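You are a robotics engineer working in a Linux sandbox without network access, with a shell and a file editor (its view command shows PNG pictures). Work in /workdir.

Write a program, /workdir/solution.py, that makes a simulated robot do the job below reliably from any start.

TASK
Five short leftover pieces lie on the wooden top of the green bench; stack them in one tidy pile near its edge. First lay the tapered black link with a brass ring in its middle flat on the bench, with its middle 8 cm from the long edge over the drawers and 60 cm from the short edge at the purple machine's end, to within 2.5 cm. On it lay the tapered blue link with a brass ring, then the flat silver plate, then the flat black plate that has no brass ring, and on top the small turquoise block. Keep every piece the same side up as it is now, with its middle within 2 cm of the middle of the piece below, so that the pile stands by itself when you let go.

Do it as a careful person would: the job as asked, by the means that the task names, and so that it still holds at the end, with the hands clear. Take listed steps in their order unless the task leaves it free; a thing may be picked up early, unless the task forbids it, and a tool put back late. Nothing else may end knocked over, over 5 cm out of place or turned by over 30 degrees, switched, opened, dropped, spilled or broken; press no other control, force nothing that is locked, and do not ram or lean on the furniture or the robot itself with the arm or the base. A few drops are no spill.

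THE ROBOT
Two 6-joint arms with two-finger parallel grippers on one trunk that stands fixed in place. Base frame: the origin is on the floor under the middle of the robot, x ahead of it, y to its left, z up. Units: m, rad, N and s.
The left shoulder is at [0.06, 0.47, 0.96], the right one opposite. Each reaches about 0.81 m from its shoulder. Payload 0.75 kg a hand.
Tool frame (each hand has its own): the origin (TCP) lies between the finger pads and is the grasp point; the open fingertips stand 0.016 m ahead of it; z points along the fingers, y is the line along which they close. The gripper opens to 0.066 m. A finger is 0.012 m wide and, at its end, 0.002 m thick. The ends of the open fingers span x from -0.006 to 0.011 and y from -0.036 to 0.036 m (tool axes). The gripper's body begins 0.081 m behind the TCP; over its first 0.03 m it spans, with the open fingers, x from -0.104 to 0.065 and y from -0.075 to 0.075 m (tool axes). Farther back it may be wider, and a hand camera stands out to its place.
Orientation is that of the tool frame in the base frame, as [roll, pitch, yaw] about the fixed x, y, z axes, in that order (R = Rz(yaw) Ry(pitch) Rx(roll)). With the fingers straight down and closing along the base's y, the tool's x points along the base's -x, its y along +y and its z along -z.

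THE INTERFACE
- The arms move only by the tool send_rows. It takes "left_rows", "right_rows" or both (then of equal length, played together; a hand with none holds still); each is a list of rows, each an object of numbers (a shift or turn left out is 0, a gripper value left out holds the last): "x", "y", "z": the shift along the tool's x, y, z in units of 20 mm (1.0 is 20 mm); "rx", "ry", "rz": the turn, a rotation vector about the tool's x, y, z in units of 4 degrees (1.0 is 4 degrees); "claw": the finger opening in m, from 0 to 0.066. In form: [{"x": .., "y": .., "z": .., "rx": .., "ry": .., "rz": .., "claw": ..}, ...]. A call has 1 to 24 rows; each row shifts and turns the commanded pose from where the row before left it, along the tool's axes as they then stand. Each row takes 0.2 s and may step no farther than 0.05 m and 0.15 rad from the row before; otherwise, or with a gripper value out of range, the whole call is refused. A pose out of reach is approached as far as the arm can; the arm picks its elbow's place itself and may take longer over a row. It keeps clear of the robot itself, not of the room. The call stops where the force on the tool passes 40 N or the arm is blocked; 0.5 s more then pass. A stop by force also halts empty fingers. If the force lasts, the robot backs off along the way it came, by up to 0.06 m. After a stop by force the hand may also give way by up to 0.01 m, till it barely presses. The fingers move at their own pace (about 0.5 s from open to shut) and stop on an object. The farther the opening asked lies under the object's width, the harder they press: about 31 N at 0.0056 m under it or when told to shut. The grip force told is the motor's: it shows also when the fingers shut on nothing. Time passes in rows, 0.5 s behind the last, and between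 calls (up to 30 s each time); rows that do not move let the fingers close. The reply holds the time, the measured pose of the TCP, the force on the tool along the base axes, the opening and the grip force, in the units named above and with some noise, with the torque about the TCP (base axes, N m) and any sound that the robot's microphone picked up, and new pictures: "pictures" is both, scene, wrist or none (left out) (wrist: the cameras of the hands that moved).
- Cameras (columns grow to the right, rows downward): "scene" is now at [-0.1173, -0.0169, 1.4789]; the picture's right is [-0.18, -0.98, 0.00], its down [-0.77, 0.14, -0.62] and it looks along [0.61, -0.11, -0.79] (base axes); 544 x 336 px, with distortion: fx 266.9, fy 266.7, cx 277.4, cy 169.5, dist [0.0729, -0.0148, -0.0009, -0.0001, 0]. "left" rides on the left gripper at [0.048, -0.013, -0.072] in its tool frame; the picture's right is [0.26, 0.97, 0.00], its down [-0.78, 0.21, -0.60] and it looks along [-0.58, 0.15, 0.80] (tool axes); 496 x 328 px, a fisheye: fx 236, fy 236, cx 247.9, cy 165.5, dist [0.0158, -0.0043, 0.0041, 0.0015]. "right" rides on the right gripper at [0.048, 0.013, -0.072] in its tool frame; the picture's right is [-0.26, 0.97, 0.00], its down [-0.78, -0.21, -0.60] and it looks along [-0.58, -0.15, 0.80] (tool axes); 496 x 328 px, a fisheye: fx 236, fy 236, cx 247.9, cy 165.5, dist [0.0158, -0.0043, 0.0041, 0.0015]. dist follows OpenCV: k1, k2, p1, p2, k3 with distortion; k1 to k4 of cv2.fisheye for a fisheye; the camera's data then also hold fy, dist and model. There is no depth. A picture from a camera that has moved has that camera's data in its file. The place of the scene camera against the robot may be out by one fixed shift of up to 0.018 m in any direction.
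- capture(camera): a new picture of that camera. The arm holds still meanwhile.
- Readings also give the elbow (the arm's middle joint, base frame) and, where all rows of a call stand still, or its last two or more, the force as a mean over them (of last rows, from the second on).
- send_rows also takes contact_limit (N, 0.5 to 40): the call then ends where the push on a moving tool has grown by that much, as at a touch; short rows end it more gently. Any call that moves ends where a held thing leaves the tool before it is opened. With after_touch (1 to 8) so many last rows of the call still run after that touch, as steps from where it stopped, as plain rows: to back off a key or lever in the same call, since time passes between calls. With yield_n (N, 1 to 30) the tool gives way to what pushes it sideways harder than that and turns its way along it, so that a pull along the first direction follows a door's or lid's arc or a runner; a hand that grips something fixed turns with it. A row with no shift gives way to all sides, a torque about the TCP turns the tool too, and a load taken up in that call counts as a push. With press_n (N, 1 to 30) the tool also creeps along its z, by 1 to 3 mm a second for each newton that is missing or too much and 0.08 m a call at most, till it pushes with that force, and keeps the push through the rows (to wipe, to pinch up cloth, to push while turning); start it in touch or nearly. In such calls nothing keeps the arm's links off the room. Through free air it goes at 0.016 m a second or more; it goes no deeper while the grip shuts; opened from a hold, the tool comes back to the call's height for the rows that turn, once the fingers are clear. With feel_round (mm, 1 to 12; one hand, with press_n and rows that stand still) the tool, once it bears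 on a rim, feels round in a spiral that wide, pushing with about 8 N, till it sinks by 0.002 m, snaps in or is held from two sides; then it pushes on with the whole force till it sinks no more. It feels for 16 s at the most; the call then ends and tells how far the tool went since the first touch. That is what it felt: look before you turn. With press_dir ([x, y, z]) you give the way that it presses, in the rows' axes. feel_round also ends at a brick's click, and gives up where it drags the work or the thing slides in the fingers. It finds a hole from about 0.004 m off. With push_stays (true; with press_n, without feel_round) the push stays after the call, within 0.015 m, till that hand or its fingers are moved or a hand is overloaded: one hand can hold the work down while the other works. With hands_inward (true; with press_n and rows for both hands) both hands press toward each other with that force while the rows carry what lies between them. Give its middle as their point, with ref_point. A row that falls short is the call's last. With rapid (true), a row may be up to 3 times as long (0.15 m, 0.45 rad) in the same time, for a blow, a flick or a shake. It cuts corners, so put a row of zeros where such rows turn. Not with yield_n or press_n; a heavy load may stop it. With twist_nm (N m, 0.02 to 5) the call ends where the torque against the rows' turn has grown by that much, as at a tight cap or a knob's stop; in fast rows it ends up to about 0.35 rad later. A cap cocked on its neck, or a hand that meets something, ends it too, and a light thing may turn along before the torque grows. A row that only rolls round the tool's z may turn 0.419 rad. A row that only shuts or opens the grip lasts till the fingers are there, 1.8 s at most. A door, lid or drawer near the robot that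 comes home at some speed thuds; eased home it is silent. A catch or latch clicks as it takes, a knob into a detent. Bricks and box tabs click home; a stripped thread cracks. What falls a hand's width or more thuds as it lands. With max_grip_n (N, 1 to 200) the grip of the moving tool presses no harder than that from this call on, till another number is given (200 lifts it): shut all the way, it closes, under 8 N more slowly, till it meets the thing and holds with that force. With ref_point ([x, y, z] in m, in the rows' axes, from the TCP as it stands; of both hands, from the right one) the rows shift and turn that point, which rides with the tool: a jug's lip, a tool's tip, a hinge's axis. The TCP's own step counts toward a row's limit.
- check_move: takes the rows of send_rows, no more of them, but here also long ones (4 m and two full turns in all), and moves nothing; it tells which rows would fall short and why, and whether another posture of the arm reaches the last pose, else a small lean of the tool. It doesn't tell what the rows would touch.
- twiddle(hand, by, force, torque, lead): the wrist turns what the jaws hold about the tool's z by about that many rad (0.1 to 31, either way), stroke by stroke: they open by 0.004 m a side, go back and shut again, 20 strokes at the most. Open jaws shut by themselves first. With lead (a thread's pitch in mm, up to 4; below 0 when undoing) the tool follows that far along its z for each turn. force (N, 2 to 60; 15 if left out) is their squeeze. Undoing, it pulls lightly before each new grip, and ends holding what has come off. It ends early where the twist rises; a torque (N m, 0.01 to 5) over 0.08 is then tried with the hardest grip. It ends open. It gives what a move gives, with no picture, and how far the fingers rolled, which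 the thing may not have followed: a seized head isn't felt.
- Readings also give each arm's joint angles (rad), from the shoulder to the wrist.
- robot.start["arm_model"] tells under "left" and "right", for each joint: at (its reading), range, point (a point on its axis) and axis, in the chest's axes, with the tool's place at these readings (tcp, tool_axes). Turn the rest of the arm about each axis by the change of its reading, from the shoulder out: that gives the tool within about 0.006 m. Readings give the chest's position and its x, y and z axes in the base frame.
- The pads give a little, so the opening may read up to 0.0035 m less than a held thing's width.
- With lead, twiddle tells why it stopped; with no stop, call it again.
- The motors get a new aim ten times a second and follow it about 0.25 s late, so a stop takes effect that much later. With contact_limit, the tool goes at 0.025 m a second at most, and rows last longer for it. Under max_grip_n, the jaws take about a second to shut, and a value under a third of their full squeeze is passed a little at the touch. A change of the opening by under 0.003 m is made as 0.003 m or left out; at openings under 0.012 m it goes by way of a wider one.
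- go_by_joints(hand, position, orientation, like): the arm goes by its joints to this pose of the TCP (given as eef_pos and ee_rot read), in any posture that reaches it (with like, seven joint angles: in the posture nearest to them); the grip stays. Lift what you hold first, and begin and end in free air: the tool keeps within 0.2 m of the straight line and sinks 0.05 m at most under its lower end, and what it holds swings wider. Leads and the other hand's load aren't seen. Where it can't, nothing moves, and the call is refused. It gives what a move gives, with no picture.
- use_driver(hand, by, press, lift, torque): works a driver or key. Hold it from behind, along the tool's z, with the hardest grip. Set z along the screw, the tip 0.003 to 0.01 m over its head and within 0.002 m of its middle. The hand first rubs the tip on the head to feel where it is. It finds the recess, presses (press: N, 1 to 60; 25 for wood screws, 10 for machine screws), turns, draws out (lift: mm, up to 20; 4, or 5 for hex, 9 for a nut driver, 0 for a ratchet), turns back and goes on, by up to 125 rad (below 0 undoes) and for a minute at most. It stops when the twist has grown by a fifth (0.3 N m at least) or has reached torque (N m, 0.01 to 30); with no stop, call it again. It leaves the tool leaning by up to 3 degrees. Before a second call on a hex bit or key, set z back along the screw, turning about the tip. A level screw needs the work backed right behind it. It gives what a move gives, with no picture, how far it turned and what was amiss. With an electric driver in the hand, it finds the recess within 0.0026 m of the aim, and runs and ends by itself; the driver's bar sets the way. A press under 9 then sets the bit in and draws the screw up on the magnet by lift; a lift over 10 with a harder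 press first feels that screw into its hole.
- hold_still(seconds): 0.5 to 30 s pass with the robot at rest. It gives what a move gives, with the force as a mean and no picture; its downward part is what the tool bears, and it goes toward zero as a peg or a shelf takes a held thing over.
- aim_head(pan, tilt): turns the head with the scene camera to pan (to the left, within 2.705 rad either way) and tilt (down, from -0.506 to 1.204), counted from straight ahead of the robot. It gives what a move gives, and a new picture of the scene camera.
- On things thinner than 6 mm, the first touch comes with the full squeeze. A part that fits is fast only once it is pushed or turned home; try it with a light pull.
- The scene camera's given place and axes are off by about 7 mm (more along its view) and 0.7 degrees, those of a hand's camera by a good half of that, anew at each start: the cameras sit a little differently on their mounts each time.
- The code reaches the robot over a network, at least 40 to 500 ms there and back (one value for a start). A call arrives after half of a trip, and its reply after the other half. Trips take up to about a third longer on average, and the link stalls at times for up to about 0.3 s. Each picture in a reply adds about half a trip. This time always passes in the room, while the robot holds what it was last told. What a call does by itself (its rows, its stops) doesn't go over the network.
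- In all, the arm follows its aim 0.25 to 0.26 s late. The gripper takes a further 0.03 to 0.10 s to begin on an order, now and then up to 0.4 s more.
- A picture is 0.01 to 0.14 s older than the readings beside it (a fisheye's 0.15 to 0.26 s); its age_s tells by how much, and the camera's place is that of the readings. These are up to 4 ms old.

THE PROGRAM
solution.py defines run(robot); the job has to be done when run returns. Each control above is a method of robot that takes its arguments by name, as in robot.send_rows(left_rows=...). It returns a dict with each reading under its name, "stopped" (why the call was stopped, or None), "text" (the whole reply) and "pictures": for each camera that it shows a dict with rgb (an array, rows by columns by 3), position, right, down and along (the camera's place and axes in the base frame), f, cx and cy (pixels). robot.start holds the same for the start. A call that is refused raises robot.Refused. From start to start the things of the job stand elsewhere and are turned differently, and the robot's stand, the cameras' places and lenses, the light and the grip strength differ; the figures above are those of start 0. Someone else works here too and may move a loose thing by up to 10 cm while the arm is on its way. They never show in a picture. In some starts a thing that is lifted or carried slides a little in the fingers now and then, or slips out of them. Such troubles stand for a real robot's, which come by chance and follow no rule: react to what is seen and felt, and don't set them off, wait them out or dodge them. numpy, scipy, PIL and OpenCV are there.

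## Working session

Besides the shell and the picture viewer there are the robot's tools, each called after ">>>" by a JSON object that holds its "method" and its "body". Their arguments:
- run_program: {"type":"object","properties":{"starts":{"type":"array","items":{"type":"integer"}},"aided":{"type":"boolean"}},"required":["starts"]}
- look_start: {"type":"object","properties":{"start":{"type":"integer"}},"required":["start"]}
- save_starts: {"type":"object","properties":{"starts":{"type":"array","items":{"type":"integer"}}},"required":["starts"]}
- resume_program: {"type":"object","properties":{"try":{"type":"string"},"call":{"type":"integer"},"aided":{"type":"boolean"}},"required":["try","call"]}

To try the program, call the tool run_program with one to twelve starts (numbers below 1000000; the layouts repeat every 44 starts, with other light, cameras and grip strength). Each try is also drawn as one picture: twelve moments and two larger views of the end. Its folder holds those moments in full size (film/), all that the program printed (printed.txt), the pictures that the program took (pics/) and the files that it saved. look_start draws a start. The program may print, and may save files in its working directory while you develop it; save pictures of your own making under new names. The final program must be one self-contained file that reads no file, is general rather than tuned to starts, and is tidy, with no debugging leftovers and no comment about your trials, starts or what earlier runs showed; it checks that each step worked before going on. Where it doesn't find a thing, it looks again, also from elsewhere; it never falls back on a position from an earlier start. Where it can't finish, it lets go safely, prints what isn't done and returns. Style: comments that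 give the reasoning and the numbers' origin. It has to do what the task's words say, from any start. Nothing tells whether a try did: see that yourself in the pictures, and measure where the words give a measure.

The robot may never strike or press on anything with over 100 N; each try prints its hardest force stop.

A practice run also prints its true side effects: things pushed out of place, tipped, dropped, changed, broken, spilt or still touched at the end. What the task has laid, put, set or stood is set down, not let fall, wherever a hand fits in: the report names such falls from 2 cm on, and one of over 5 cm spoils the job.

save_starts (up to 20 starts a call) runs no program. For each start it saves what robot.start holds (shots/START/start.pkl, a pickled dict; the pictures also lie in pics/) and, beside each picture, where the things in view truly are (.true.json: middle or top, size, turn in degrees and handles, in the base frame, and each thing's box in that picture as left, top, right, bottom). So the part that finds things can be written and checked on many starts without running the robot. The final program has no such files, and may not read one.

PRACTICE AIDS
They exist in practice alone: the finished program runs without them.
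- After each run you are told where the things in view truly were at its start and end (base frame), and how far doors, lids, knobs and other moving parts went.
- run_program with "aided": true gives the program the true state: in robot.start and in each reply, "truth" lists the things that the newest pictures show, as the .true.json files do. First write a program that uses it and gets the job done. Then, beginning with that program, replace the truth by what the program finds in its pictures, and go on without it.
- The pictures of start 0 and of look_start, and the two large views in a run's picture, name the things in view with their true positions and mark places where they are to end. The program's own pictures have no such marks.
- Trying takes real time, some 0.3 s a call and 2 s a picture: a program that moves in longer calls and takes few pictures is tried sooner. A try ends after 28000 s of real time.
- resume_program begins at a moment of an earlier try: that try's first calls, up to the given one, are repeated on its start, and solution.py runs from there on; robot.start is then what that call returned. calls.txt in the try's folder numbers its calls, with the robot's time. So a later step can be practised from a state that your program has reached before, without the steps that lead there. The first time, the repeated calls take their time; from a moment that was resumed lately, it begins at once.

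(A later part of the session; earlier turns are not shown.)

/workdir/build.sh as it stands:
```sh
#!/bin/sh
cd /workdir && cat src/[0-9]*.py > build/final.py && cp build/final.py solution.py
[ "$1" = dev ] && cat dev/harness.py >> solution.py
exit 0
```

```bash
cd /workdir && cat src/60_plan.py src/70_job.py
```

```text
# ---------------------------------------------------------------- planning

# `hold` is the tool's pose in the piece's frame.  The open fingers come down `aside` off the
# piece's middle line, and `skew` off square to it.
Grasp = namedtuple("Grasp", "arm hold opening aside skew cost")
CARRY = 30 * MM         # clears the other pieces (20 mm), yet too low for a slip to flip one
DETOUR = 8.0            # cost of a stop on the way; costs of about 1 are mild drawbacks


def grasps(arm, solid, skews=(0,), asides=(0,)):
    """Grips across the piece's width.  Leaning the hand along the piece adds up to 13 cm of
    reach; beyond 40 degrees the gripper's body would meet the bench."""
    _, width, height = solid.size
    for flip, lean, skew, aside in itertools.product((0, 180), (0, 12, 22, 30, 36, 40), skews,
                                                     asides):
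        turn = rot_z((flip + skew) * DEG) @ rot_y(lean * DEG) @ FINGERS_DOWN
        # The tips' lower corner ends a fifth of the piece's height, 2.5 mm or more, over its base.
        tips = UP * (max(height / 5, 2.5 * MM) + TIP_HALF_WIDTH * np.sin(lean * DEG))
        hold = Pose(tips - TIP_AHEAD * turn[:, 2] - 2 * MM * turn[:, 2] * (-1, -1, 0), turn)
        opening = WIDE_OPEN if skew else width + 20 * MM
        cost = 1.5 * (lean / 40) ** 2 + 1.5 * (aside / 7) ** 2 + 4 * (skew / 30) ** 2
        yield Grasp(arm, hold, opening, aside * MM * turn[:, 1], skew, cost)


def gap(parts, obstacles):
    """Least distance between two sets of (solid, pose); negative where they overlap."""
    points = np.vstack([pose(solid.points) for solid, pose in parts])
    low, high = points.min(0) - 30 * MM, points.max(0) + 30 * MM
    least = 30 * MM
    for solid, pose in obstacles:
        theirs = pose(solid.points)
        if (theirs.min(0) < high).all() and (theirs.max(0) > low).all():
            least = min(least, solid.distance(pose.inverse()(points)).min(),
                        *(part.distance(at.inverse()(theirs)).min() for part, at in parts))
    return least


def strain(arm, hand):
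    """Cost of a pose for the joints: it grows near a straight elbow and near their ends."""
    joints = arm.joints_for(hand.shifted(15 * MM * UP))
    elbow = joints[2] + min(arm.camera.state[2], 0)
    room = np.minimum(joints - JOINT_MIN, JOINT_MAX - joints).min()
    if elbow < STRAIGHTEST + 0.08 or room < 0.08:
        return np.inf
    return 6 * ramp(elbow, 0.8, 0.33) ** 2 + 3 * ramp(room, 0.4, 0.08) ** 2


def cheapest(options, extra):
    """The best (cost, item), where extra(item) adds to the cost and is slow to work out."""
    best = np.inf, None
    for cost, item in sorted(options, key=lambda option: option[0]):
        if cost >= best[0]:
            break
        cost += extra(item)
        if cost < best[0]:
            best = cost, item
    return best


class Planner:
    """Ways to take one piece to a goal: straight there, or by a stop where it is gripped anew.

    A stop serves to change hands, or to bring in a piece that only a skewed grip can reach.
    Without a goal the piece is only put out of the way.
    """

    def __init__(self, world, arms, piece, goal):
        self.arms, self.piece, self.goal = arms, piece, goal
        self.obstacles = world.obstacles(but=piece)

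    def crowding(self, hand, opening):
        """Cost of the hand's nearness to things.  The fingers' backs slope, so they may graze."""
        body = [(solid, hand) for solid in BODY]
        room = min(gap([(solid, hand @ pose) for solid, pose in fingers(opening)], self.obstacles),
                   gap(body, self.obstacles + [(BENCH, Pose())]) - 8 * MM)
        return np.inf if room < -5 * MM else 4 * ramp(room, 10 * MM, -5 * MM) ** 2 * 2.25

    def ends(self):
        """The goal either way round; none if the piece itself has no room there."""
        above = self.goal.shifted(3 * MM * UP)
        level = [(solid, pose) for solid, pose in self.obstacles
                 if pose(solid.corners)[:, 2].max() > above.p[2]]
        if gap([(self.piece.solid, above)], level) < 3 * MM:
            return []
        return [self.goal, self.goal @ flat((0, 0, 0), np.pi)]

    @cached_property
    def stops(self):
        """Free places on the bench, off the pile's site, with the cost of going on from each."""
        finals = []
        for grasp in itertools.chain(*(grasps(arm, self.piece.solid) for arm in self.arms)):
            if self.goal:
                cost = self._direct(grasp, self.goal)[0]
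                finals += [(cost + grasp.cost, grasp)] * bool(np.isfinite(cost))
        stops = []
        for x, y, yaw in itertools.product((0.08, 0.12, 0.16, 0.22), np.arange(0.3, 1.0, 0.05),
                                           (0, 45, 90, 135)):
            place = flat((x, y, 0), yaw * DEG)
            if gap([(self.piece.solid, place)], self.obstacles + [(LINK, GOAL)]) < 30 * MM:
                continue
            cost = 0.0
            if self.goal:
                cost = cheapest([(c + strain(g.arm, place @ g.hold), g) for c, g in finals],
                                lambda g: self.crowding(place @ g.hold, g.opening))[0]
            if np.isfinite(cost):
                cost += 4 * place.apart(GOAL)
                stops += [(cost, place), (cost, place @ flat((0, 0, 0), np.pi))]
        return stops

    def _reach(self, grasp, start, places):
        """The best of these (cost, place) for a piece that is held by this grasp at start."""
        def extra(place):
            cost = self.crowding(place @ grasp.hold, grasp.opening)
            return cost if np.isfinite(cost) and self.route(grasp, start, place) else np.inf

        return cheapest([(cost + strain(grasp.arm, place @ grasp.hold) + 3 * place.apart(start)
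                          + (self._turn(grasp, start, place) / np.pi) ** 2 * 2, place)
                         for cost, place in places], extra)

    def _direct(self, grasp, start):
        return self._reach(grasp, start, [(0.0, end) for end in self.ends()])

    def onward(self, grasp, start):
        """The cost of the rest of the way, and the next place for the piece."""
        best = self._direct(grasp, start) if self.goal and not grasp.skew else (np.inf, None)
        if best[0] > DETOUR:
            stop = self._reach(grasp, start, [(cost + DETOUR, place) for cost, place in self.stops])
            best = min(best, stop, key=lambda option: option[0])
        return best

    def choose(self):
        """The best grasp on the piece as it lies, or None."""
        start = self.piece.pose
        if self.goal and not self.ends():
            return None

        def extra(grasp):
            cost = self.crowding(self.grip_pose(grasp), grasp.opening)
            return cost + self.onward(grasp, start)[0] if np.isfinite(cost) else cost

        for skews in ((0,), (-40, -30, -20, -10, 0, 10, 20, 30, 40)):
            cost, grasp = cheapest(
                [(grasp.cost + strain(arm, self.grip_pose(grasp)), grasp) for arm in self.arms
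                 for grasp in grasps(arm, self.piece.solid, skews, (-7, -4, 0, 4, 7))], extra)
            if grasp:
                return grasp
        return None

    def grip_pose(self, grasp):
        return self.piece.pose @ grasp.hold.shifted(grasp.aside)

    @staticmethod
    def _turn(grasp, start, end):
        """The piece's turn between two places, the way round that waist and tool roll can go."""
        change = grasp.arm.joints_for(end @ grasp.hold) - grasp.arm.joints_for(start @ grasp.hold)
        rolled = change[0] - change[5]
        return rolled + wrap(end.yaw - start.yaw - rolled)

    def route(self, grasp, start, end, over=10 * MM):
        """Tool poses that carry the piece level and low from start to just over end, or None."""
        arm, turn, length = grasp.arm, self._turn(grasp, start, end), end.apart(start)
        shares = np.linspace(0, 1, 2 + int(max(length / 0.02, abs(turn) / 0.1)))
        for low in CARRY + np.arange(3) * 25 * MM:
            # It climbs only on the last 15 cm, to be over a pile by the last 10.
            heights = np.maximum.reduce([
                np.full(len(shares), low),
                (start.p[2] + over) * ramp(shares * length, 0.15, 0.1),
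                (end.p[2] + over) * ramp((1 - shares) * length, 0.15, 0.1)])
            hands = [flat((*(start.p + (end.p - start.p) * share)[:2], height),
                          start.yaw + turn * share) @ grasp.hold
                     for share, height in zip(shares, heights)]
            path = np.array([arm.joints_for(hand) for hand in hands])
            if np.abs(np.diff(path, axis=0)).max() > 0.5 or (path < JOINT_MIN).any() \
                    or (path > JOINT_MAX).any():
                return None
            if all(self._clear(grasp, arm.hand(joints)) for joints in path[1::2]):
                return hands
        return None

    def _clear(self, grasp, hand):
        """Whether the hand and its load pass here, with the load's middle over the bench."""
        load = hand @ grasp.hold.inverse()
        parts = [(self.piece.solid, load)] + [(solid, hand) for solid in BODY] \
            + [(solid, hand @ pose) for solid, pose in fingers(self.piece.solid.size[1])]
        return load.p[0] > 0 and gap(parts, self.obstacles) > 5 * MM


# ---------------------------------------------------------------- the job

class Job:
    def __init__(self, robot):
        self.world = World(robot)
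        self.arms = [Arm(robot, side) for side in ("left", "right")]

    def prepare(self):
        for arm in self.arms:
            arm.line(arm.hand().shifted(0.05 * UP))
            arm.park()
            arm.calibrate()
        self.world.survey(self.world.find_bench())
        for arm in self.arms:
            arm.stand = self.world.stand(self.world.head.state)

    def look(self, arm):
        """Take a hand picture and fit the load, the hand and the pieces; gives the view and the
        pieces seen."""
        view = arm.picture()
        view.cover(fingers(arm.opening), arm.mount)
        if arm.load:
            self.gauge_load(arm, view)
            view.cover([(arm.load.solid, arm.load.pose)], arm.mount)
        return view, self.world.track(view, arm.camera)

    @staticmethod
    def gauge_load(arm, view):
        """Find how the piece sits in the fingers now: it may have slid or swung between them."""
        load, camera = arm.load, Body(None, arm.mount)
        load.loosen([4 * MM, 0.5 * MM, 3 * MM, 1 * DEG, 4 * DEG, 1 * DEG])
        fits = [EdgeFit(view, camera, [load], (8, 6, 4, 3, 2, 1.5))]
        if fits[0].support[load] < 0.7:
            fits += [EdgeFit(view, camera, [load], (12, 8, 6, 4, 3, 2, 1.5),
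                             {load: load.state + (x * MM, 0, z * MM, 0, swing * DEG, 0)})
                     for x, z, swing in box((-8, 0, 8), (0, 5), (-12, 0, 12))]
        fit = max(fits, key=lambda fit: fit.merit)
        if fit.support[load] > 0.4:
            fit.adopt()

    def sight(self, arm, piece):
        """Look, and insist on seeing this piece."""
        view, seen = self.look(arm)
        if piece not in seen:
            raise Setback(f"the {piece.name} isn't where it was")
        return view

    def pick(self, planner, grasp):
        """Grip the piece and lift it; gives the grasp as it has turned out."""
        arm, piece = grasp.arm, planner.piece
        arm.grip(grasp.opening)
        # First from high enough for any error of the arm, then from just over the piece.
        arm.reach_out(planner.grip_pose(grasp).shifted(0.08 * UP))
        self.sight(arm, piece)
        if not np.isfinite(strain(arm, planner.grip_pose(grasp))):
            raise Setback(f"the {piece.name} is out of this grip's reach")
        arm.settle(planner.grip_pose(grasp).shifted((piece.solid.size[2] + 8 * MM) * UP), 4 * MM)
        self.sight(arm, piece)
        arm.settle(planner.grip_pose(grasp).shifted((piece.solid.size[2] + 3 * MM) * UP))
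        arm.line(planner.grip_pose(grasp), step=4 * MM)
        self.sight(arm, piece)
        arm.settle(planner.grip_pose(grasp))
        miss = (piece.pose.inverse() @ arm.hand()).p - grasp.hold.p - grasp.aside
        if np.linalg.norm(miss[:2]) > 6 * MM or miss[2] > 0.3 * piece.solid.size[2]:
            raise Setback(f"the fingers didn't get round the {piece.name}")
        arm.grip(0.0)
        if arm.opening < piece.solid.size[1] - 10 * MM:
            raise Setback(f"the fingers missed the {piece.name}")
        # The fingers centre the piece, and square it unless their opening tells otherwise.
        skew = grasp.skew if arm.opening > piece.solid.size[1] + 2 * MM else 0
        held = arm.hand().inverse() @ piece.pose @ flat((0, 0, 0), (grasp.skew - skew) * DEG)
        held.p[1] = 0
        arm.load = Body(piece.solid, held, [2 * MM] * 3 + [(10 if grasp.skew else 2) * DEG] * 3)
        piece.body, piece.under = None, None
        arm.line(arm.hand().shifted(CARRY * UP), step=6 * MM)
        return grasp._replace(skew=skew)

    def held(self, grasp):
        """The grasp with the hold as last seen, and the held piece's place."""
        arm = grasp.arm
        if arm.opening < 15 * MM:
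            raise Setback("the piece has slipped out")
        load = arm.hand() @ arm.load.pose
        return grasp._replace(hold=arm.load.pose.inverse()), flat(load.p, load.yaw)

    def lookout(self, planner, grasp, view, place, under):
        """A place beside the pile from which its top shows past the held piece and the fingers."""
        def cost(aside):
            hand = aside @ grasp.hold
            shown = len(contour(view, hand @ grasp.arm.mount, under.solid, under.pose, [])[0])
            return strain(grasp.arm, hand) + 20 * (1 - shown / len(under.solid.points)) \
                + 20 * aside.apart(place) + 100 * max(0.04 - aside.p[0], 0)

        start = self.held(grasp)[1]
        asides = [place @ Pose((x * MM, y * MM, 0)) for x in (-60, -30, 0, 30, 60)
                  for y in (-55, -40, 0, 40, 55) if x or y]
        return cheapest([(cost(aside), aside) for aside in asides],
                        lambda aside: 0 if planner.route(grasp, start, aside) else np.inf)[1]

    def carry(self, planner, grasp, place):
        grasp, start = self.held(grasp)
        hands = place and planner.route(grasp, start.shifted(-10 * MM * UP), place)
        if not hands:
            raise Setback(f"no clear way for the {planner.piece.name}")
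        grasp.arm.line(hands[0])
        grasp.arm.follow(hands[1:])

    def put(self, planner, grasp):
        """Carry the held piece to the next place on its way and set it down."""
        arm, piece = grasp.arm, planner.piece
        view, _ = self.look(arm)
        grasp, start = self.held(grasp)
        place = planner.onward(grasp, start.shifted(-CARRY * UP))[1]
        under = place and place.p[2] > MM and self.world.support_at(place.p) or None
        if under:
            self.carry(planner, grasp, self.lookout(planner, grasp, view, place, under))
            self.sight(arm, under)
            place = flat(under.top.p, place.yaw + wrap(under.pose.yaw - place.yaw, np.pi))
        else:
            self.carry(planner, grasp, place)
            self.look(arm)
        # The piece may slide to the last, so check it as it stands, before letting go.
        for _ in range(3):
            arm.settle(place.shifted(10 * MM * UP) @ self.held(grasp)[0].hold)
            arm.touch_down(place @ self.held(grasp)[0].hold)
            self.look(arm)
            standing = self.held(grasp)[1]
            if standing.apart(place) < 5 * MM and abs(standing.p[2] - place.p[2]) < 6 * MM:
                break
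            arm.line(arm.hand().shifted(10 * MM * UP), step=5 * MM)
        else:
            raise Setback(f"the {piece.name} doesn't come to rest at its place")
        self.release(arm, piece, grasp.opening)
        self.look(arm)

    def release(self, arm, piece, opening):
        """Open, note where the piece is left, and rise clear of it."""
        if arm.load:
            left = arm.hand() @ arm.load.pose
            piece.lay(left, self.world.support_at(left.p), doubt=5 * MM)
        arm.load = None
        arm.grip(opening)
        arm.line(arm.hand().shifted(0.05 * UP), step=7 * MM)

    def move(self, piece, goal):
        """Take a piece to its goal or a step towards it; False if there is no way to."""
        planner = Planner(self.world, self.arms, piece, goal)
        grasp = planner.choose()
        if not grasp:
            return False
        arm = grasp.arm
        try:
            grasp = self.pick(planner, grasp)
            self.put(planner, grasp)
        except Setback as trouble:
            print("Setback:", trouble)
            self.recover(piece, grasp)
        arm.line(arm.hand().shifted(0.08 * UP), step=25 * MM)
        arm.park()
        return True

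    def recover(self, piece, grasp):
        """Leave the hand empty and over the things, with a held piece set down at a free place."""
        arm = grasp.arm
        if arm.load and arm.opening > 15 * MM:
            try:
                return self.put(Planner(self.world, self.arms, piece, None), grasp)
            except Setback:
                if arm.load and arm.opening > 15 * MM:
                    arm.touch_down(arm.hand())
        return self.release(arm, piece, grasp.opening)

    def misfit(self, level):
        """How far a piece is from its place in the pile; infinite if it lies on something else."""
        piece, under = self.world.pieces[level], self.world.pieces[level - 1] if level else None
        if not piece.body or piece.under is not under:
            return np.inf
        return piece.pose.apart(under.pose if under else GOAL)

    def step(self):
        """Make the next move; False once the pile stands."""
        world = self.world
        level = next((i for i in range(len(ORDER)) if self.misfit(i) > 12 * MM), None)
        if level is None:
            return False
        piece = world.pieces[level]
        if not piece.body:
            raise Setback(f"the {piece.name} can't be found")
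        goal = world.pieces[level - 1].top if level else GOAL
        if piece in world.uncovered() and self.move(piece, goal):
            return True
        # Something is in the way: put aside the loose piece nearest to this one or to the pile.
        others = [other for other in world.uncovered() if world.pieces.index(other) > level]
        for other in sorted(others, key=lambda o: min(o.pose.apart(piece.pose), o.pose.apart(goal))):
            if min(other.pose.apart(piece.pose), other.pose.apart(goal)) < 0.13 \
                    and self.move(other, None):
                return True
        raise Setback(f"there is no way to bring the {piece.name} to the pile")


def run(robot):
    job = Job(robot)
    try:
        job.prepare()
        # Five moves do it, ten if each needs a stop; the rest is for setbacks.
        for _ in range(25):
            if not job.step():
                print("The pile stands.")
                return
            job.world.survey()
    except (Setback, robot.Refused) as trouble:
        print("Stopped:", trouble)
    print("Not in the pile:", ", ".join(piece.name for i, piece in enumerate(job.world.pieces)
                                        if job.misfit(i) > 20 * MM) or "nothing")
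```

```bash
cd /workdir; cat dev/t_vis.py dev/t_a.py dev/dbg.py dev/truth.py dev/ed.py; ls runs/004_start0 runs/004_start0/pics shots shots/0 shots/0/pics
```

```text
import sys,pickle,glob,time
sys.path.insert(0,'/workdir/build'); import final as S; from final import *
np.set_printoptions(precision=1,suppress=True,linewidth=170)
class Fake:
    def __init__(s,LOG): s.H=[e['r'] for e in LOG if e['tag']=='head']
    def aim_head(s,pan,tilt): return min(s.H,key=lambda r:abs(r['head pan, tilt'][0]-pan))
m0=S.match
def m(view,cam,im,solid,around,radius,*a,**k):
    r=m0(view,cam,im,solid,around,radius,*a,**k); SC.append(round(float(r[0]),2)); return r
S.match=m
for f in sorted(glob.glob('runs/004_start*/log.pkl')):
    LOG=pickle.load(open(f,'rb')); L=LOG[0]['L']; SC=[]; t=time.time()
    w=World(Fake(LOG)); views=w.find_bench(); t1=time.time(); lost=w.survey(views)
    st=w.stand(w.head.state)
    print(f[9:-8],'stand err',(st.p[:2]+[L['front'],L['end']])*1e3,'%.1f'%(st.yaw/DEG),'head',w.head.state[:3]*1e3,w.head.state[3:6]/DEG,'t %.1f %.1f'%(t1-t,time.time()-t1),SC,'clutter',[(s.corners.mean(0)[:2]*1e3).round().tolist() for s,_ in w.clutter])
    print('    ',*[ (np.r_[(p.pose.p[:2]-np.array(L[p.name][:2])+[L['front'],L['end']])*1e3,wrap(p.pose.yaw-L[p.name][2]+np.pi*(p.solid is LINK_TURNED),2*np.pi if p.solid in TURNED else np.pi)/DEG] if p.body else None) for p in w.pieces])
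import pickle,glob; from dbg import *
np.set_printoptions(precision=1,suppress=True,linewidth=170)
class Fake:
    def __init__(s,LOG): s.H=[e['r'] for e in LOG if e['tag']=='head']
    def aim_head(s,pan,tilt): return min(s.H,key=lambda r:abs(r['head pan, tilt'][0]-pan))
rows=[]
for s in sys.argv[1:]:
    LOG=pickle.load(open(f'runs/004_start{s}/log.pkl','rb')); L=LOG[0]['L']
    w=World(Fake(LOG))
    V=[w.head_view(p) for p in (-.5,.55,0)]
    sc,b=match(V[0],V[0].told,V[0].likeness['wood'],BENCH,Pose((0.3,-.6,.9)),.45,np.arange(-15,16,1.5)*DEG,.01); w.guess=b.inverse()
    print(s,sc,(b.p[:2]-[L['front'],L['end']])*1e3,b.yaw/DEG)
    for reach,v in itertools.product((12,10,8,6,4,3,2,2),V):
        w._aim(v); EdgeFit(v,w.head,[Body(BENCH,Pose())],[reach],screens=FIXTURES).adopt()
    row=[]
    for v in V[:2]:
        w.told=v.told
        row.append(drawfit(v,w.head.pose,[(BENCH,Pose())]+[(p.solid,flat((L[p.name][0]-L['front'],L[p.name][1]-L['end'],0),L[p.name][2])) for p in w.pieces],2,FIXTURES)[80:560])
    rows.append(np.hstack([row[1][:,130:],row[0][:,:830]]))
cv2.imwrite('pics/a.png',np.vstack(rows[:3])[...,::-1])
import sys; sys.path.insert(0,'/workdir/build'); import final as S; from final import *
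def drawfit(view,cam,things,z=2,screens=()):
    im=cv2.resize(np.clip(view.rgb,0,255).astype(np.uint8),None,fx=z,fy=z,interpolation=cv2.INTER_CUBIC)
    fr=cv2.resize(view.free,None,fx=z,fy=z,interpolation=cv2.INTER_NEAREST)
    for c in cv2.findContours(fr,cv2.RETR_LIST,cv2.CHAIN_APPROX_NONE)[0]: cv2.polylines(im,[c],True,(255,0,255),1)
    for solid,pose in things:
        for u in contour(view,cam,solid,pose,screens)[1]: cv2.circle(im,tuple(((u+.5)*z-.5).round().astype(int)),1,(0,255,0),-1)
    return im
import json,pickle,numpy as np
def layout(s):
    th={}
    for c in ['scene','left','right']:
        for t in json.load(open(f'/workdir/shots/{s}/pics/000_{c}.true.json'))['things']:
            th[(t['name'],tuple(t['centre']))]=t
    return label(th.values())
def label(things):
    things=list(things)
    b=[t for t in things if t['name']=='wheel bench'][0]
    out={'front':b['centre'][0]-0.344,'end':b['centre'][1]-0.8}
    links=sorted([t for t in things if t['name']=='rocker link'],key=lambda t:t['centre'][1])
    for k,t in zip(('black link','blue link'),links): out[k]=(*t['centre'][:2],np.radians(t['yaw']))
    for t in things:
        if t['name']=='brake adapter': out['silver plate' if abs(t['yaw']-90)<20 else 'black plate']=(*t['centre'][:2],np.radians(t['yaw']))
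        if t['name']=='hose block': out['turquoise block']=(*t['centre'][:2],np.radians(t['yaw']))
    return out
def sub(f,a,b):
    f='/workdir/src/'+f if '/' not in f else f
    s=open(f).read(); assert s.count(a)==1,(f,s.count(a),a); open(f,'w').write(s.replace(a,b))
def cut(f,a,z,b):
    """replace from the start of a up to the start of z"""
    f='/workdir/src/'+f if '/' not in f else f
    s=open(f).read(); assert s.count(a)==1,(f,s.count(a),a); i=s.index(a); j=s.index(z,i+1) if z else len(s); open(f,'w').write(s[:i]+b+s[j:])
runs/004_start0:
calls.txt
film
film.png
log.pkl
pics
printed.txt
solution.py

runs/004_start0/pics:
000_left.json
000_left.png
000_right.json
000_right.png
000_scene.json
000_scene.png
008_scene.json
008_scene.png
009_scene.json
009_scene.png
010_scene.json
010_scene.png
014_left.json
014_left.png
016_left.json
016_left.png
021_left.json
021_left.png
022_left.json
022_left.png
029_left.json
029_left.png
030_left.json
030_left.png
040_right.json
040_right.png
041_right.json
041_right.png
048_right.json
048_right.png
049_right.json
049_right.png

shots:
0
1
10
11
12
13
14
15
16
17
18
19
2
3
4
5
6
7
8
9

shots/0:
pics
start.pkl

shots/0/pics:
000_left.json
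000_left.png
000_left.true.json
000_right.json
000_right.png
000_right.true.json
000_scene.json
000_scene.png
000_scene.true.json
```

```bash
cd /workdir && ./build.sh && cd /workdir && PYTHONPATH=dev python3 dev/t_a.py 17 11 5 && python3 dev/t_vis.py 2>&1 | tail -24
```

```text
Traceback (most recent call last):
  File "/workdir/dev/t_a.py", line 1, in <module>
    import pickle,glob; from dbg import *
                        ^^^^^^^^^^^^^^^^^
  File "/workdir/dev/dbg.py", line 1, in <module>
    import sys; sys.path.insert(0,'/workdir/build'); import final as S; from final import *
                                                     ^^^^^^^^^^^^^^^^^
  File "/workdir/build/final.py", line 15, in <module>
    import cv2
ModuleNotFoundError: No module named 'cv2'
```

View /workdir/pics/a.png

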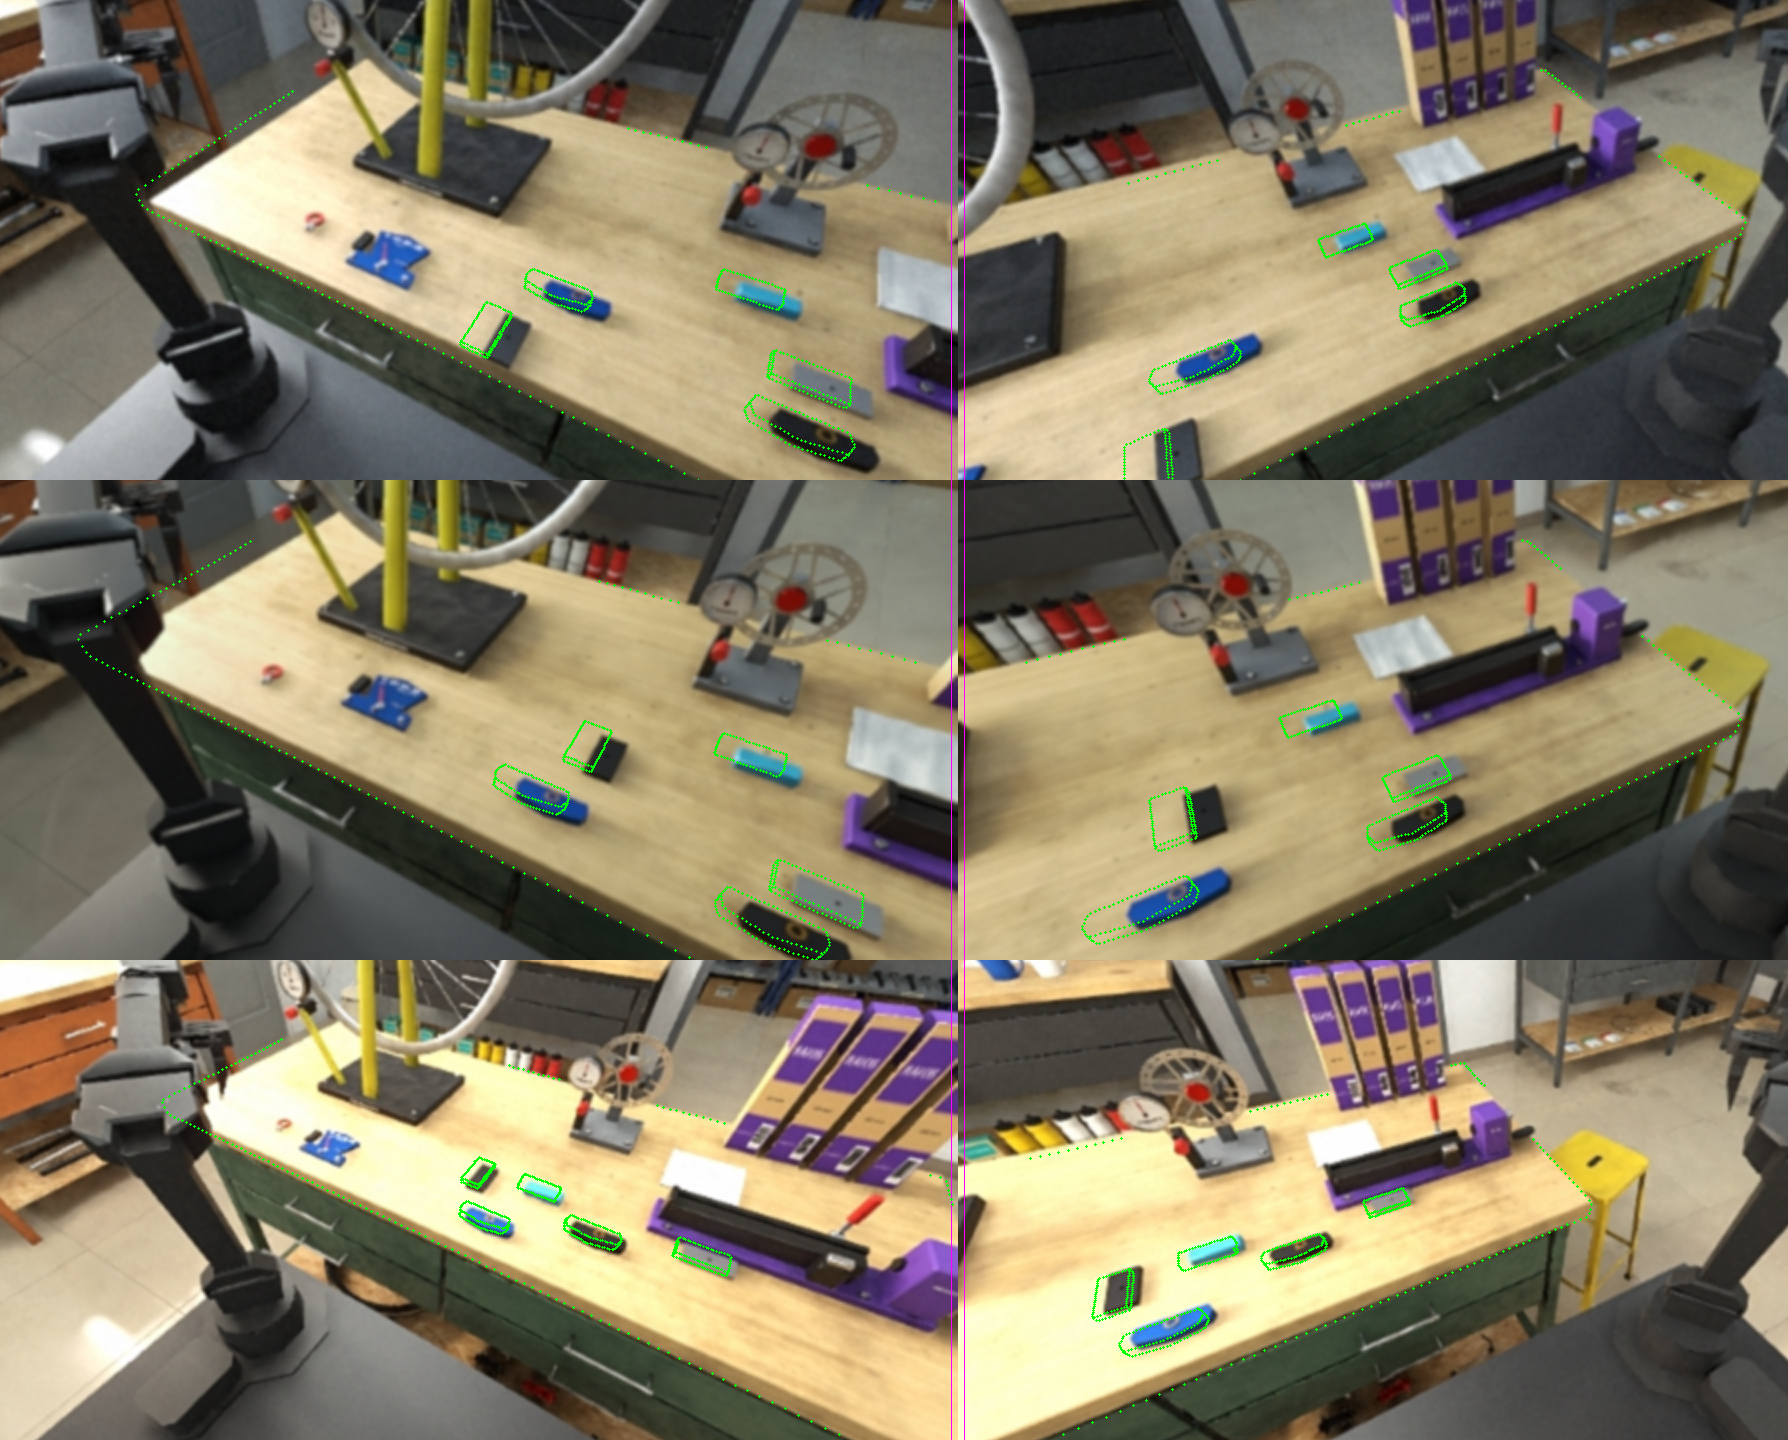

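```bash
cd /workdir && echo $PYTHONPATH; python3 dev/t_vis.py 2>&1 | tail -24; cat dev/explib.py | head -80; python3 - <<'E'
import pickle
LOG=pickle.load(open('runs/004_start0/log.pkl','rb'))
for e in LOG: print(e['tag'], [k for k in e if k not in('tag','r')], e['r'].get('head pan, tilt') if 'r' in e else '')
E
```

```text
start0 stand err [ 12.3 -17.7] -0.8 head [-5.8  3.5 14.2] [-0.6  0.7 -0.3] t 0.5 8.1 [0.28, 0.66, 0.72, 0.46, 0.48, 0.47, 0.49, 0.76, 0.66, 0.61, 0.6, 0.69, 0.61, 0.65, 0.44, 0.44, 0.55, 0.51, 0.66, 0.5, 0.65, 0.46, 0.48, 0.65, 0.55, 0.64, 0.64, 0.46, 0.48, 0.67, 0.51, 0.66, 0.46, 0.49, 0.69, 0.51, 0.62, 0.65, 0.43, 0.44] clutter [[86.0, 1158.0], [350.0, 1002.0], [170.0, 808.0], [412.0, 590.0], [196.0, 412.0], [190.0, 224.0]]
     [ -6.7 -11.7   0.2] None [-3.9 -8.   0.1] [-11.6 -23.6   1.1] [ -8.8 -14.9   0.1]
start1 stand err [  9.7 -19.4] -0.1 head [12.1  9.1 12.9] [ 0.4 -1.6  1.1] t 0.4 9.7 [0.36, 0.57, 0.57, 0.54, 0.7, 0.46, 0.45, 0.53, 0.48, 0.63, 0.55, 0.56, 0.63, 0.58, 0.53, 0.46, 0.5, 0.42, 0.63, 0.71, 0.62, 0.45, 0.43, 0.57, 0.53, 0.57, 0.66, 0.68, 0.55, 0.46, 0.45, 0.63, 0.71, 0.77, 0.62, 0.45, 0.43, 0.55, 0.63, 0.61, 0.58, 0.53, 0.46] clutter [[152.0, 1086.0], [356.0, 1012.0], [424.0, 550.0], [22.0, 490.0], [196.0, 196.0]]
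     [234.3 369.9  90.5] [ -2.1 -14.7  -0.3] None [  0.3 -12.7   0.6] [ -3.6 -12.5   0.6]
start10 stand err [ 0.3 -3.9] 0.7 head [12.5  6.8 11.2] [-0.7 -1.   0.7] t 0.4 4.0 [0.29, 0.55, 0.55, 0.52, 0.5, 0.46, 0.55, 0.55, 0.55, 0.56, 0.52] clutter [[92.0, 1146.0], [356.0, 1010.0], [416.0, 626.0], [80.0, 614.0], [422.0, 550.0]]
     [ 34.2 317.8 -89.9] [ -1.5 -14.3  -1. ] [ -2.8 -12.7  -0.2] [ -41.3 -354.    88.8] [ -5.2 -13.3   0.6]
start11 stand err [ 20.9 -29.1] -0.0 head [-9.1 21.7 21.8] [-0.3  0.2  0.2] t 0.4 5.1 [0.3, 0.59, 0.75, 0.47, 0.48, 0.53, 0.55, 0.67, 0.65, 0.63, 0.6, 0.73, 0.59, 0.67, 0.67, 0.46, 0.46, 0.72, 0.57, 0.68, 0.64, 0.46, 0.54] clutter [[138.0, 1050.0], [350.0, 988.0], [188.0, 722.0], [414.0, 584.0], [196.0, 382.0], [194.0, 214.0]]
     [ -4.  -20.8  -1.1] [ -3.2 -38.8 175.8] [ -7.1 -22.9  -0.3] [-14.  -33.6   2.2] [-15.5 -23.   -0.8]
start13 stand err [-12.8  -0.3] -1.2 head [ 4.4  7.2 19.7] [ 0.3  0.4 -0.5] t 0.4 3.6 [0.27, 0.73, 0.77, 0.58, 0.67, 0.62, 0.63, 0.84, 0.75, 0.67, 0.64] clutter [[198.0, 1096.0], [220.0, 882.0]]
     [-1.1  0.2  0. ] [-1.5  0.   0. ] [-1.1 -0.7 -0.5] [-0.9 -0.7  0.8] [-1.  -0.2 -0.4]
start17 stand err [  2.7 -37.1] -0.7 head [16.1 -0.5 13.3] [-0.7 -0.6  0.8] t 0.4 3.8 [0.35, 0.64, 0.75, 0.55, 0.6, 0.57, 0.6, 0.62, 0.62, 0.68, 0.66] clutter [[92.0, 1098.0], [352.0, 1000.0], [42.0, 866.0], [414.0, 586.0], [196.0, 354.0], [194.0, 196.0]]
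     [ -4.  -23.   -0.6] [ -1.8 -32.2 178.6] [ -6.9 -24.    0.2] [ -1.5 -33.5   1. ] [-11.7 -23.1  -0.9]
Traceback (most recent call last):
  File "/workdir/dev/t_vis.py", line 13, in <module>
    w=World(Fake(LOG)); views=w.find_bench(); t1=time.time(); lost=w.survey(views)
                              ~~~~~~~~~~~~^^
  File "/workdir/build/final.py", line 757, in find_bench
    raise Setback("the bench's edges can't be made out")
final.Setback: the bench's edges can't be made out
import pickle, numpy as np
from scipy.spatial.transform import Rotation as Rot
def Rx(a): c,s=np.cos(a),np.sin(a); return np.array([[1,0,0],[0,c,-s],[0,s,c]])
def Ry(a): c,s=np.cos(a),np.sin(a); return np.array([[c,0,s],[0,1,0],[-s,0,c]])
def Rz(a): c,s=np.cos(a),np.sin(a); return np.array([[c,-s,0],[s,c,0],[0,0,1]])
D=np.diag([-1.,1,-1])
LOG=[]
class Arm:
    def __init__(s,robot,h):
        s.robot,s.h=robot,h
        m=robot.start['arm_model'][h]; pt=np.array(m['point'])
        s.S=pt[1]+[0,0,0.96]; s.L=[np.linalg.norm(pt[3]-pt[1]),np.linalg.norm(pt[5]-pt[3]),np.linalg.norm(np.array(m['tcp'])-pt[5])]
        s.read(robot.start); s.cmd=(s.p,s.R)
    def read(s,r):
        s.r=r; s.p=np.array(r[s.h+'_eef_pos']); s.R=Rot.from_euler('xyz',r[s.h+'_ee_rot']).as_matrix(); s.q=s.ik(s.p,s.R)
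    def fk(s,q):
        A=Rz(q[0])@Ry(q[1]); B=A@Ry(q[2]); R=B@Rz(q[3])@Ry(q[4])@Rz(q[5])
        return s.S+s.L[0]*A[:,2]+s.L[1]*B[:,2]+s.L[2]*R[:,2],R
    def ik(s,p,R):
        w=p-s.L[2]*R[:,2]-s.S; d=np.linalg.norm(w); a,b=s.L[:2]
        c=(d*d-a*a-b*b)/(2*a*b)
        if c>1: return None
        e=np.arccos(c); h=np.arctan2(w[1],w[0]); u=np.arccos(w[2]/d)-np.arctan2(b*np.sin(e),a+b*np.cos(e))
        W=(Rz(h)@Ry(u+e)).T@R
        return np.array([h,u,e,np.arctan2(W[1,2],W[0,2]),np.arccos(W[2,2]),np.arctan2(W[2,1],-W[2,0])])
    def send(s,poses,tag='',claw=None,**kw):
        rows=[];p0,R0=s.cmd
        for p,R in poses:
            d=R0.T@(p-p0)/0.02; w=Rot.from_matrix(R0.T@R).as_rotvec(degrees=True)/4
            rows.append(dict(x=d[0],y=d[1],z=d[2],rx=w[0],ry=w[1],rz=w[2])); p0,R0=p,R
        if claw is not None: rows[0]['claw']=claw
        while len(rows)>24:
            s.robot.send_rows(**{s.h+'_rows':rows[:24]}); rows=rows[24:]
        q0=s.q
        r=s.robot.send_rows(**{s.h+'_rows':rows},**kw); s.cmd=(p0,R0); s.read(r)
        LOG.append(dict(h=s.h,tag=tag,r=r,qc=s.ik(p0,R0),q=s.q,q0=q0,cmd=s.cmd))
        if r['stopped']: print('STOP',tag,r['stopped'])
        return r
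    def joints(s,q1,**kw):
        q0=s.ik(*s.cmd); n=int(max(np.abs(q1-q0).sum()/0.13,np.abs(q1-q0)[:3].sum()/0.07))+1
        return s.send([s.fk(q0+(q1-q0)*(i+1)/n) for i in range(n)],**kw)
    def line(s,p,R,step=0.025,**kw):
        p=np.array(p,float);p0,R0=s.cmd; w=Rot.from_matrix(R0.T@R).as_rotvec()
        n=int(max(np.linalg.norm(p-p0)/step,np.linalg.norm(w)/0.12))+1
        return s.send([(p0+(p-p0)*(i+1)/n,R0@Rot.from_rotvec(w*(i+1)/n).as_matrix()) for i in range(n)],**kw)
    def sync(s,p,R):
        q0=s.q
        r=s.robot.go_by_joints(hand=s.h,position=list(p),orientation=list(Rot.from_matrix(R).as_euler('xyz')),like=s.r[s.h+'_joint angles'])
        s.cmd=(np.array(p,float),R); s.read(r); LOG.append(dict(h=s.h,tag='sync',r=r,qc=s.ik(*s.cmd),q=s.q,q0=q0,cmd=s.cmd)); return r
    def park(s,**kw):
        sg=np.sign(s.S[1]); return s.joints(s.ik(np.array([0.23,sg*0.70,1.13]),Rz(sg*0.9)@D),tag='park',**kw)
def grasp_R(yaw,lean): return Rz(yaw)@Ry(lean)@D
def label(things):
    things=list(things)
    b=[t for t in things if t['name']=='wheel bench'][0]
    out={'front':b['centre'][0]-0.344,'end':b['centre'][1]-0.8}
    links=sorted([t for t in things if t['name']=='rocker link'],key=lambda t:t['centre'][1])
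    for k,t in zip(('black link','blue link'),links): out[k]=(*t['centre'][:2],np.radians(t['yaw']))
    for t in things:
        if t['name']=='brake adapter': out['silver plate' if abs(t['yaw']-90)<20 else 'black plate']=(*t['centre'][:2],np.radians(t['yaw']))
        if t['name']=='hose block': out['turquoise block']=(*t['centre'][:2],np.radians(t['yaw']))
    return out
start ['h', 'L'] [-0.185, 0.906]
sync ['h', 'qc', 'q', 'q0', 'cmd'] [-0.185, 0.906]
park ['h', 'qc', 'q', 'q0', 'cmd'] [-0.185, 0.906]
sync ['h', 'qc', 'q', 'q0', 'cmd'] [-0.185, 0.906]
park ['h', 'qc', 'q', 'q0', 'cmd'] [-0.185, 0.906]
head ['h'] [0.55, 0.799]
head ['h'] [-0.499, 0.799]
head ['h'] [0.002, 0.799]
over ['h', 'qc', 'q', 'q0', 'cmd'] [0.002, 0.799]
blue link ['h', 'qc', 'q', 'q0', 'cmd'] [0.002, 0.799]
blue link ['h', 'qc', 'q', 'q0', 'cmd'] [0.002, 0.799]
up ['h', 'qc', 'q', 'q0', 'cmd'] [0.002, 0.799]
up ['h', 'qc', 'q', 'q0', 'cmd'] [0.002, 0.799]
over ['h', 'qc', 'q', 'q0', 'cmd'] [0.002, 0.799]
black plate ['h', 'qc', 'q', 'q0', 'cmd'] [0.002, 0.799]
black plate ['h', 'qc', 'q', 'q0', 'cmd'] [0.002, 0.799]
up ['h', 'qc', 'q', 'q0', 'cmd'] [0.002, 0.799]
up ['h', 'qc', 'q', 'q0', 'cmd'] [0.002, 0.799]
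over ['h', 'qc', 'q', 'q0', 'cmd'] [0.002, 0.799]
goal ['h', 'qc', 'q', 'q0', 'cmd'] [0.002, 0.799]
goal ['h', 'qc', 'q', 'q0', 'cmd'] [0.002, 0.799]
up ['h', 'qc', 'q', 'q0', 'cmd'] [0.002, 0.799]
up ['h', 'qc', 'q', 'q0', 'cmd'] [0.002, 0.799]
park ['h', 'qc', 'q', 'q0', 'cmd'] [0.002, 0.799]
over ['h', 'qc', 'q', 'q0', 'cmd'] [0.002, 0.799]
silver plate ['h', 'qc', 'q', 'q0', 'cmd'] [0.002, 0.799]
silver plate ['h', 'qc', 'q', 'q0', 'cmd'] [0.002, 0.799]
up ['h', 'qc', 'q', 'q0', 'cmd'] [0.002, 0.799]
up ['h', 'qc', 'q', 'q0', 'cmd'] [0.002, 0.799]
over ['h', 'qc', 'q', 'q0', 'cmd'] [0.002, 0.799]
goal ['h', 'qc', 'q', 'q0', 'cmd'] [0.002, 0.799]
goal ['h', 'qc', 'q', 'q0', 'cmd'] [0.002, 0.799]
up ['h', 'qc', 'q', 'q0', 'cmd'] [0.002, 0.799]
up ['h', 'qc', 'q', 'q0', 'cmd'] [0.002, 0.799]
park ['h', 'qc', 'q', 'q0', 'cmd'] [0.002, 0.799]
```

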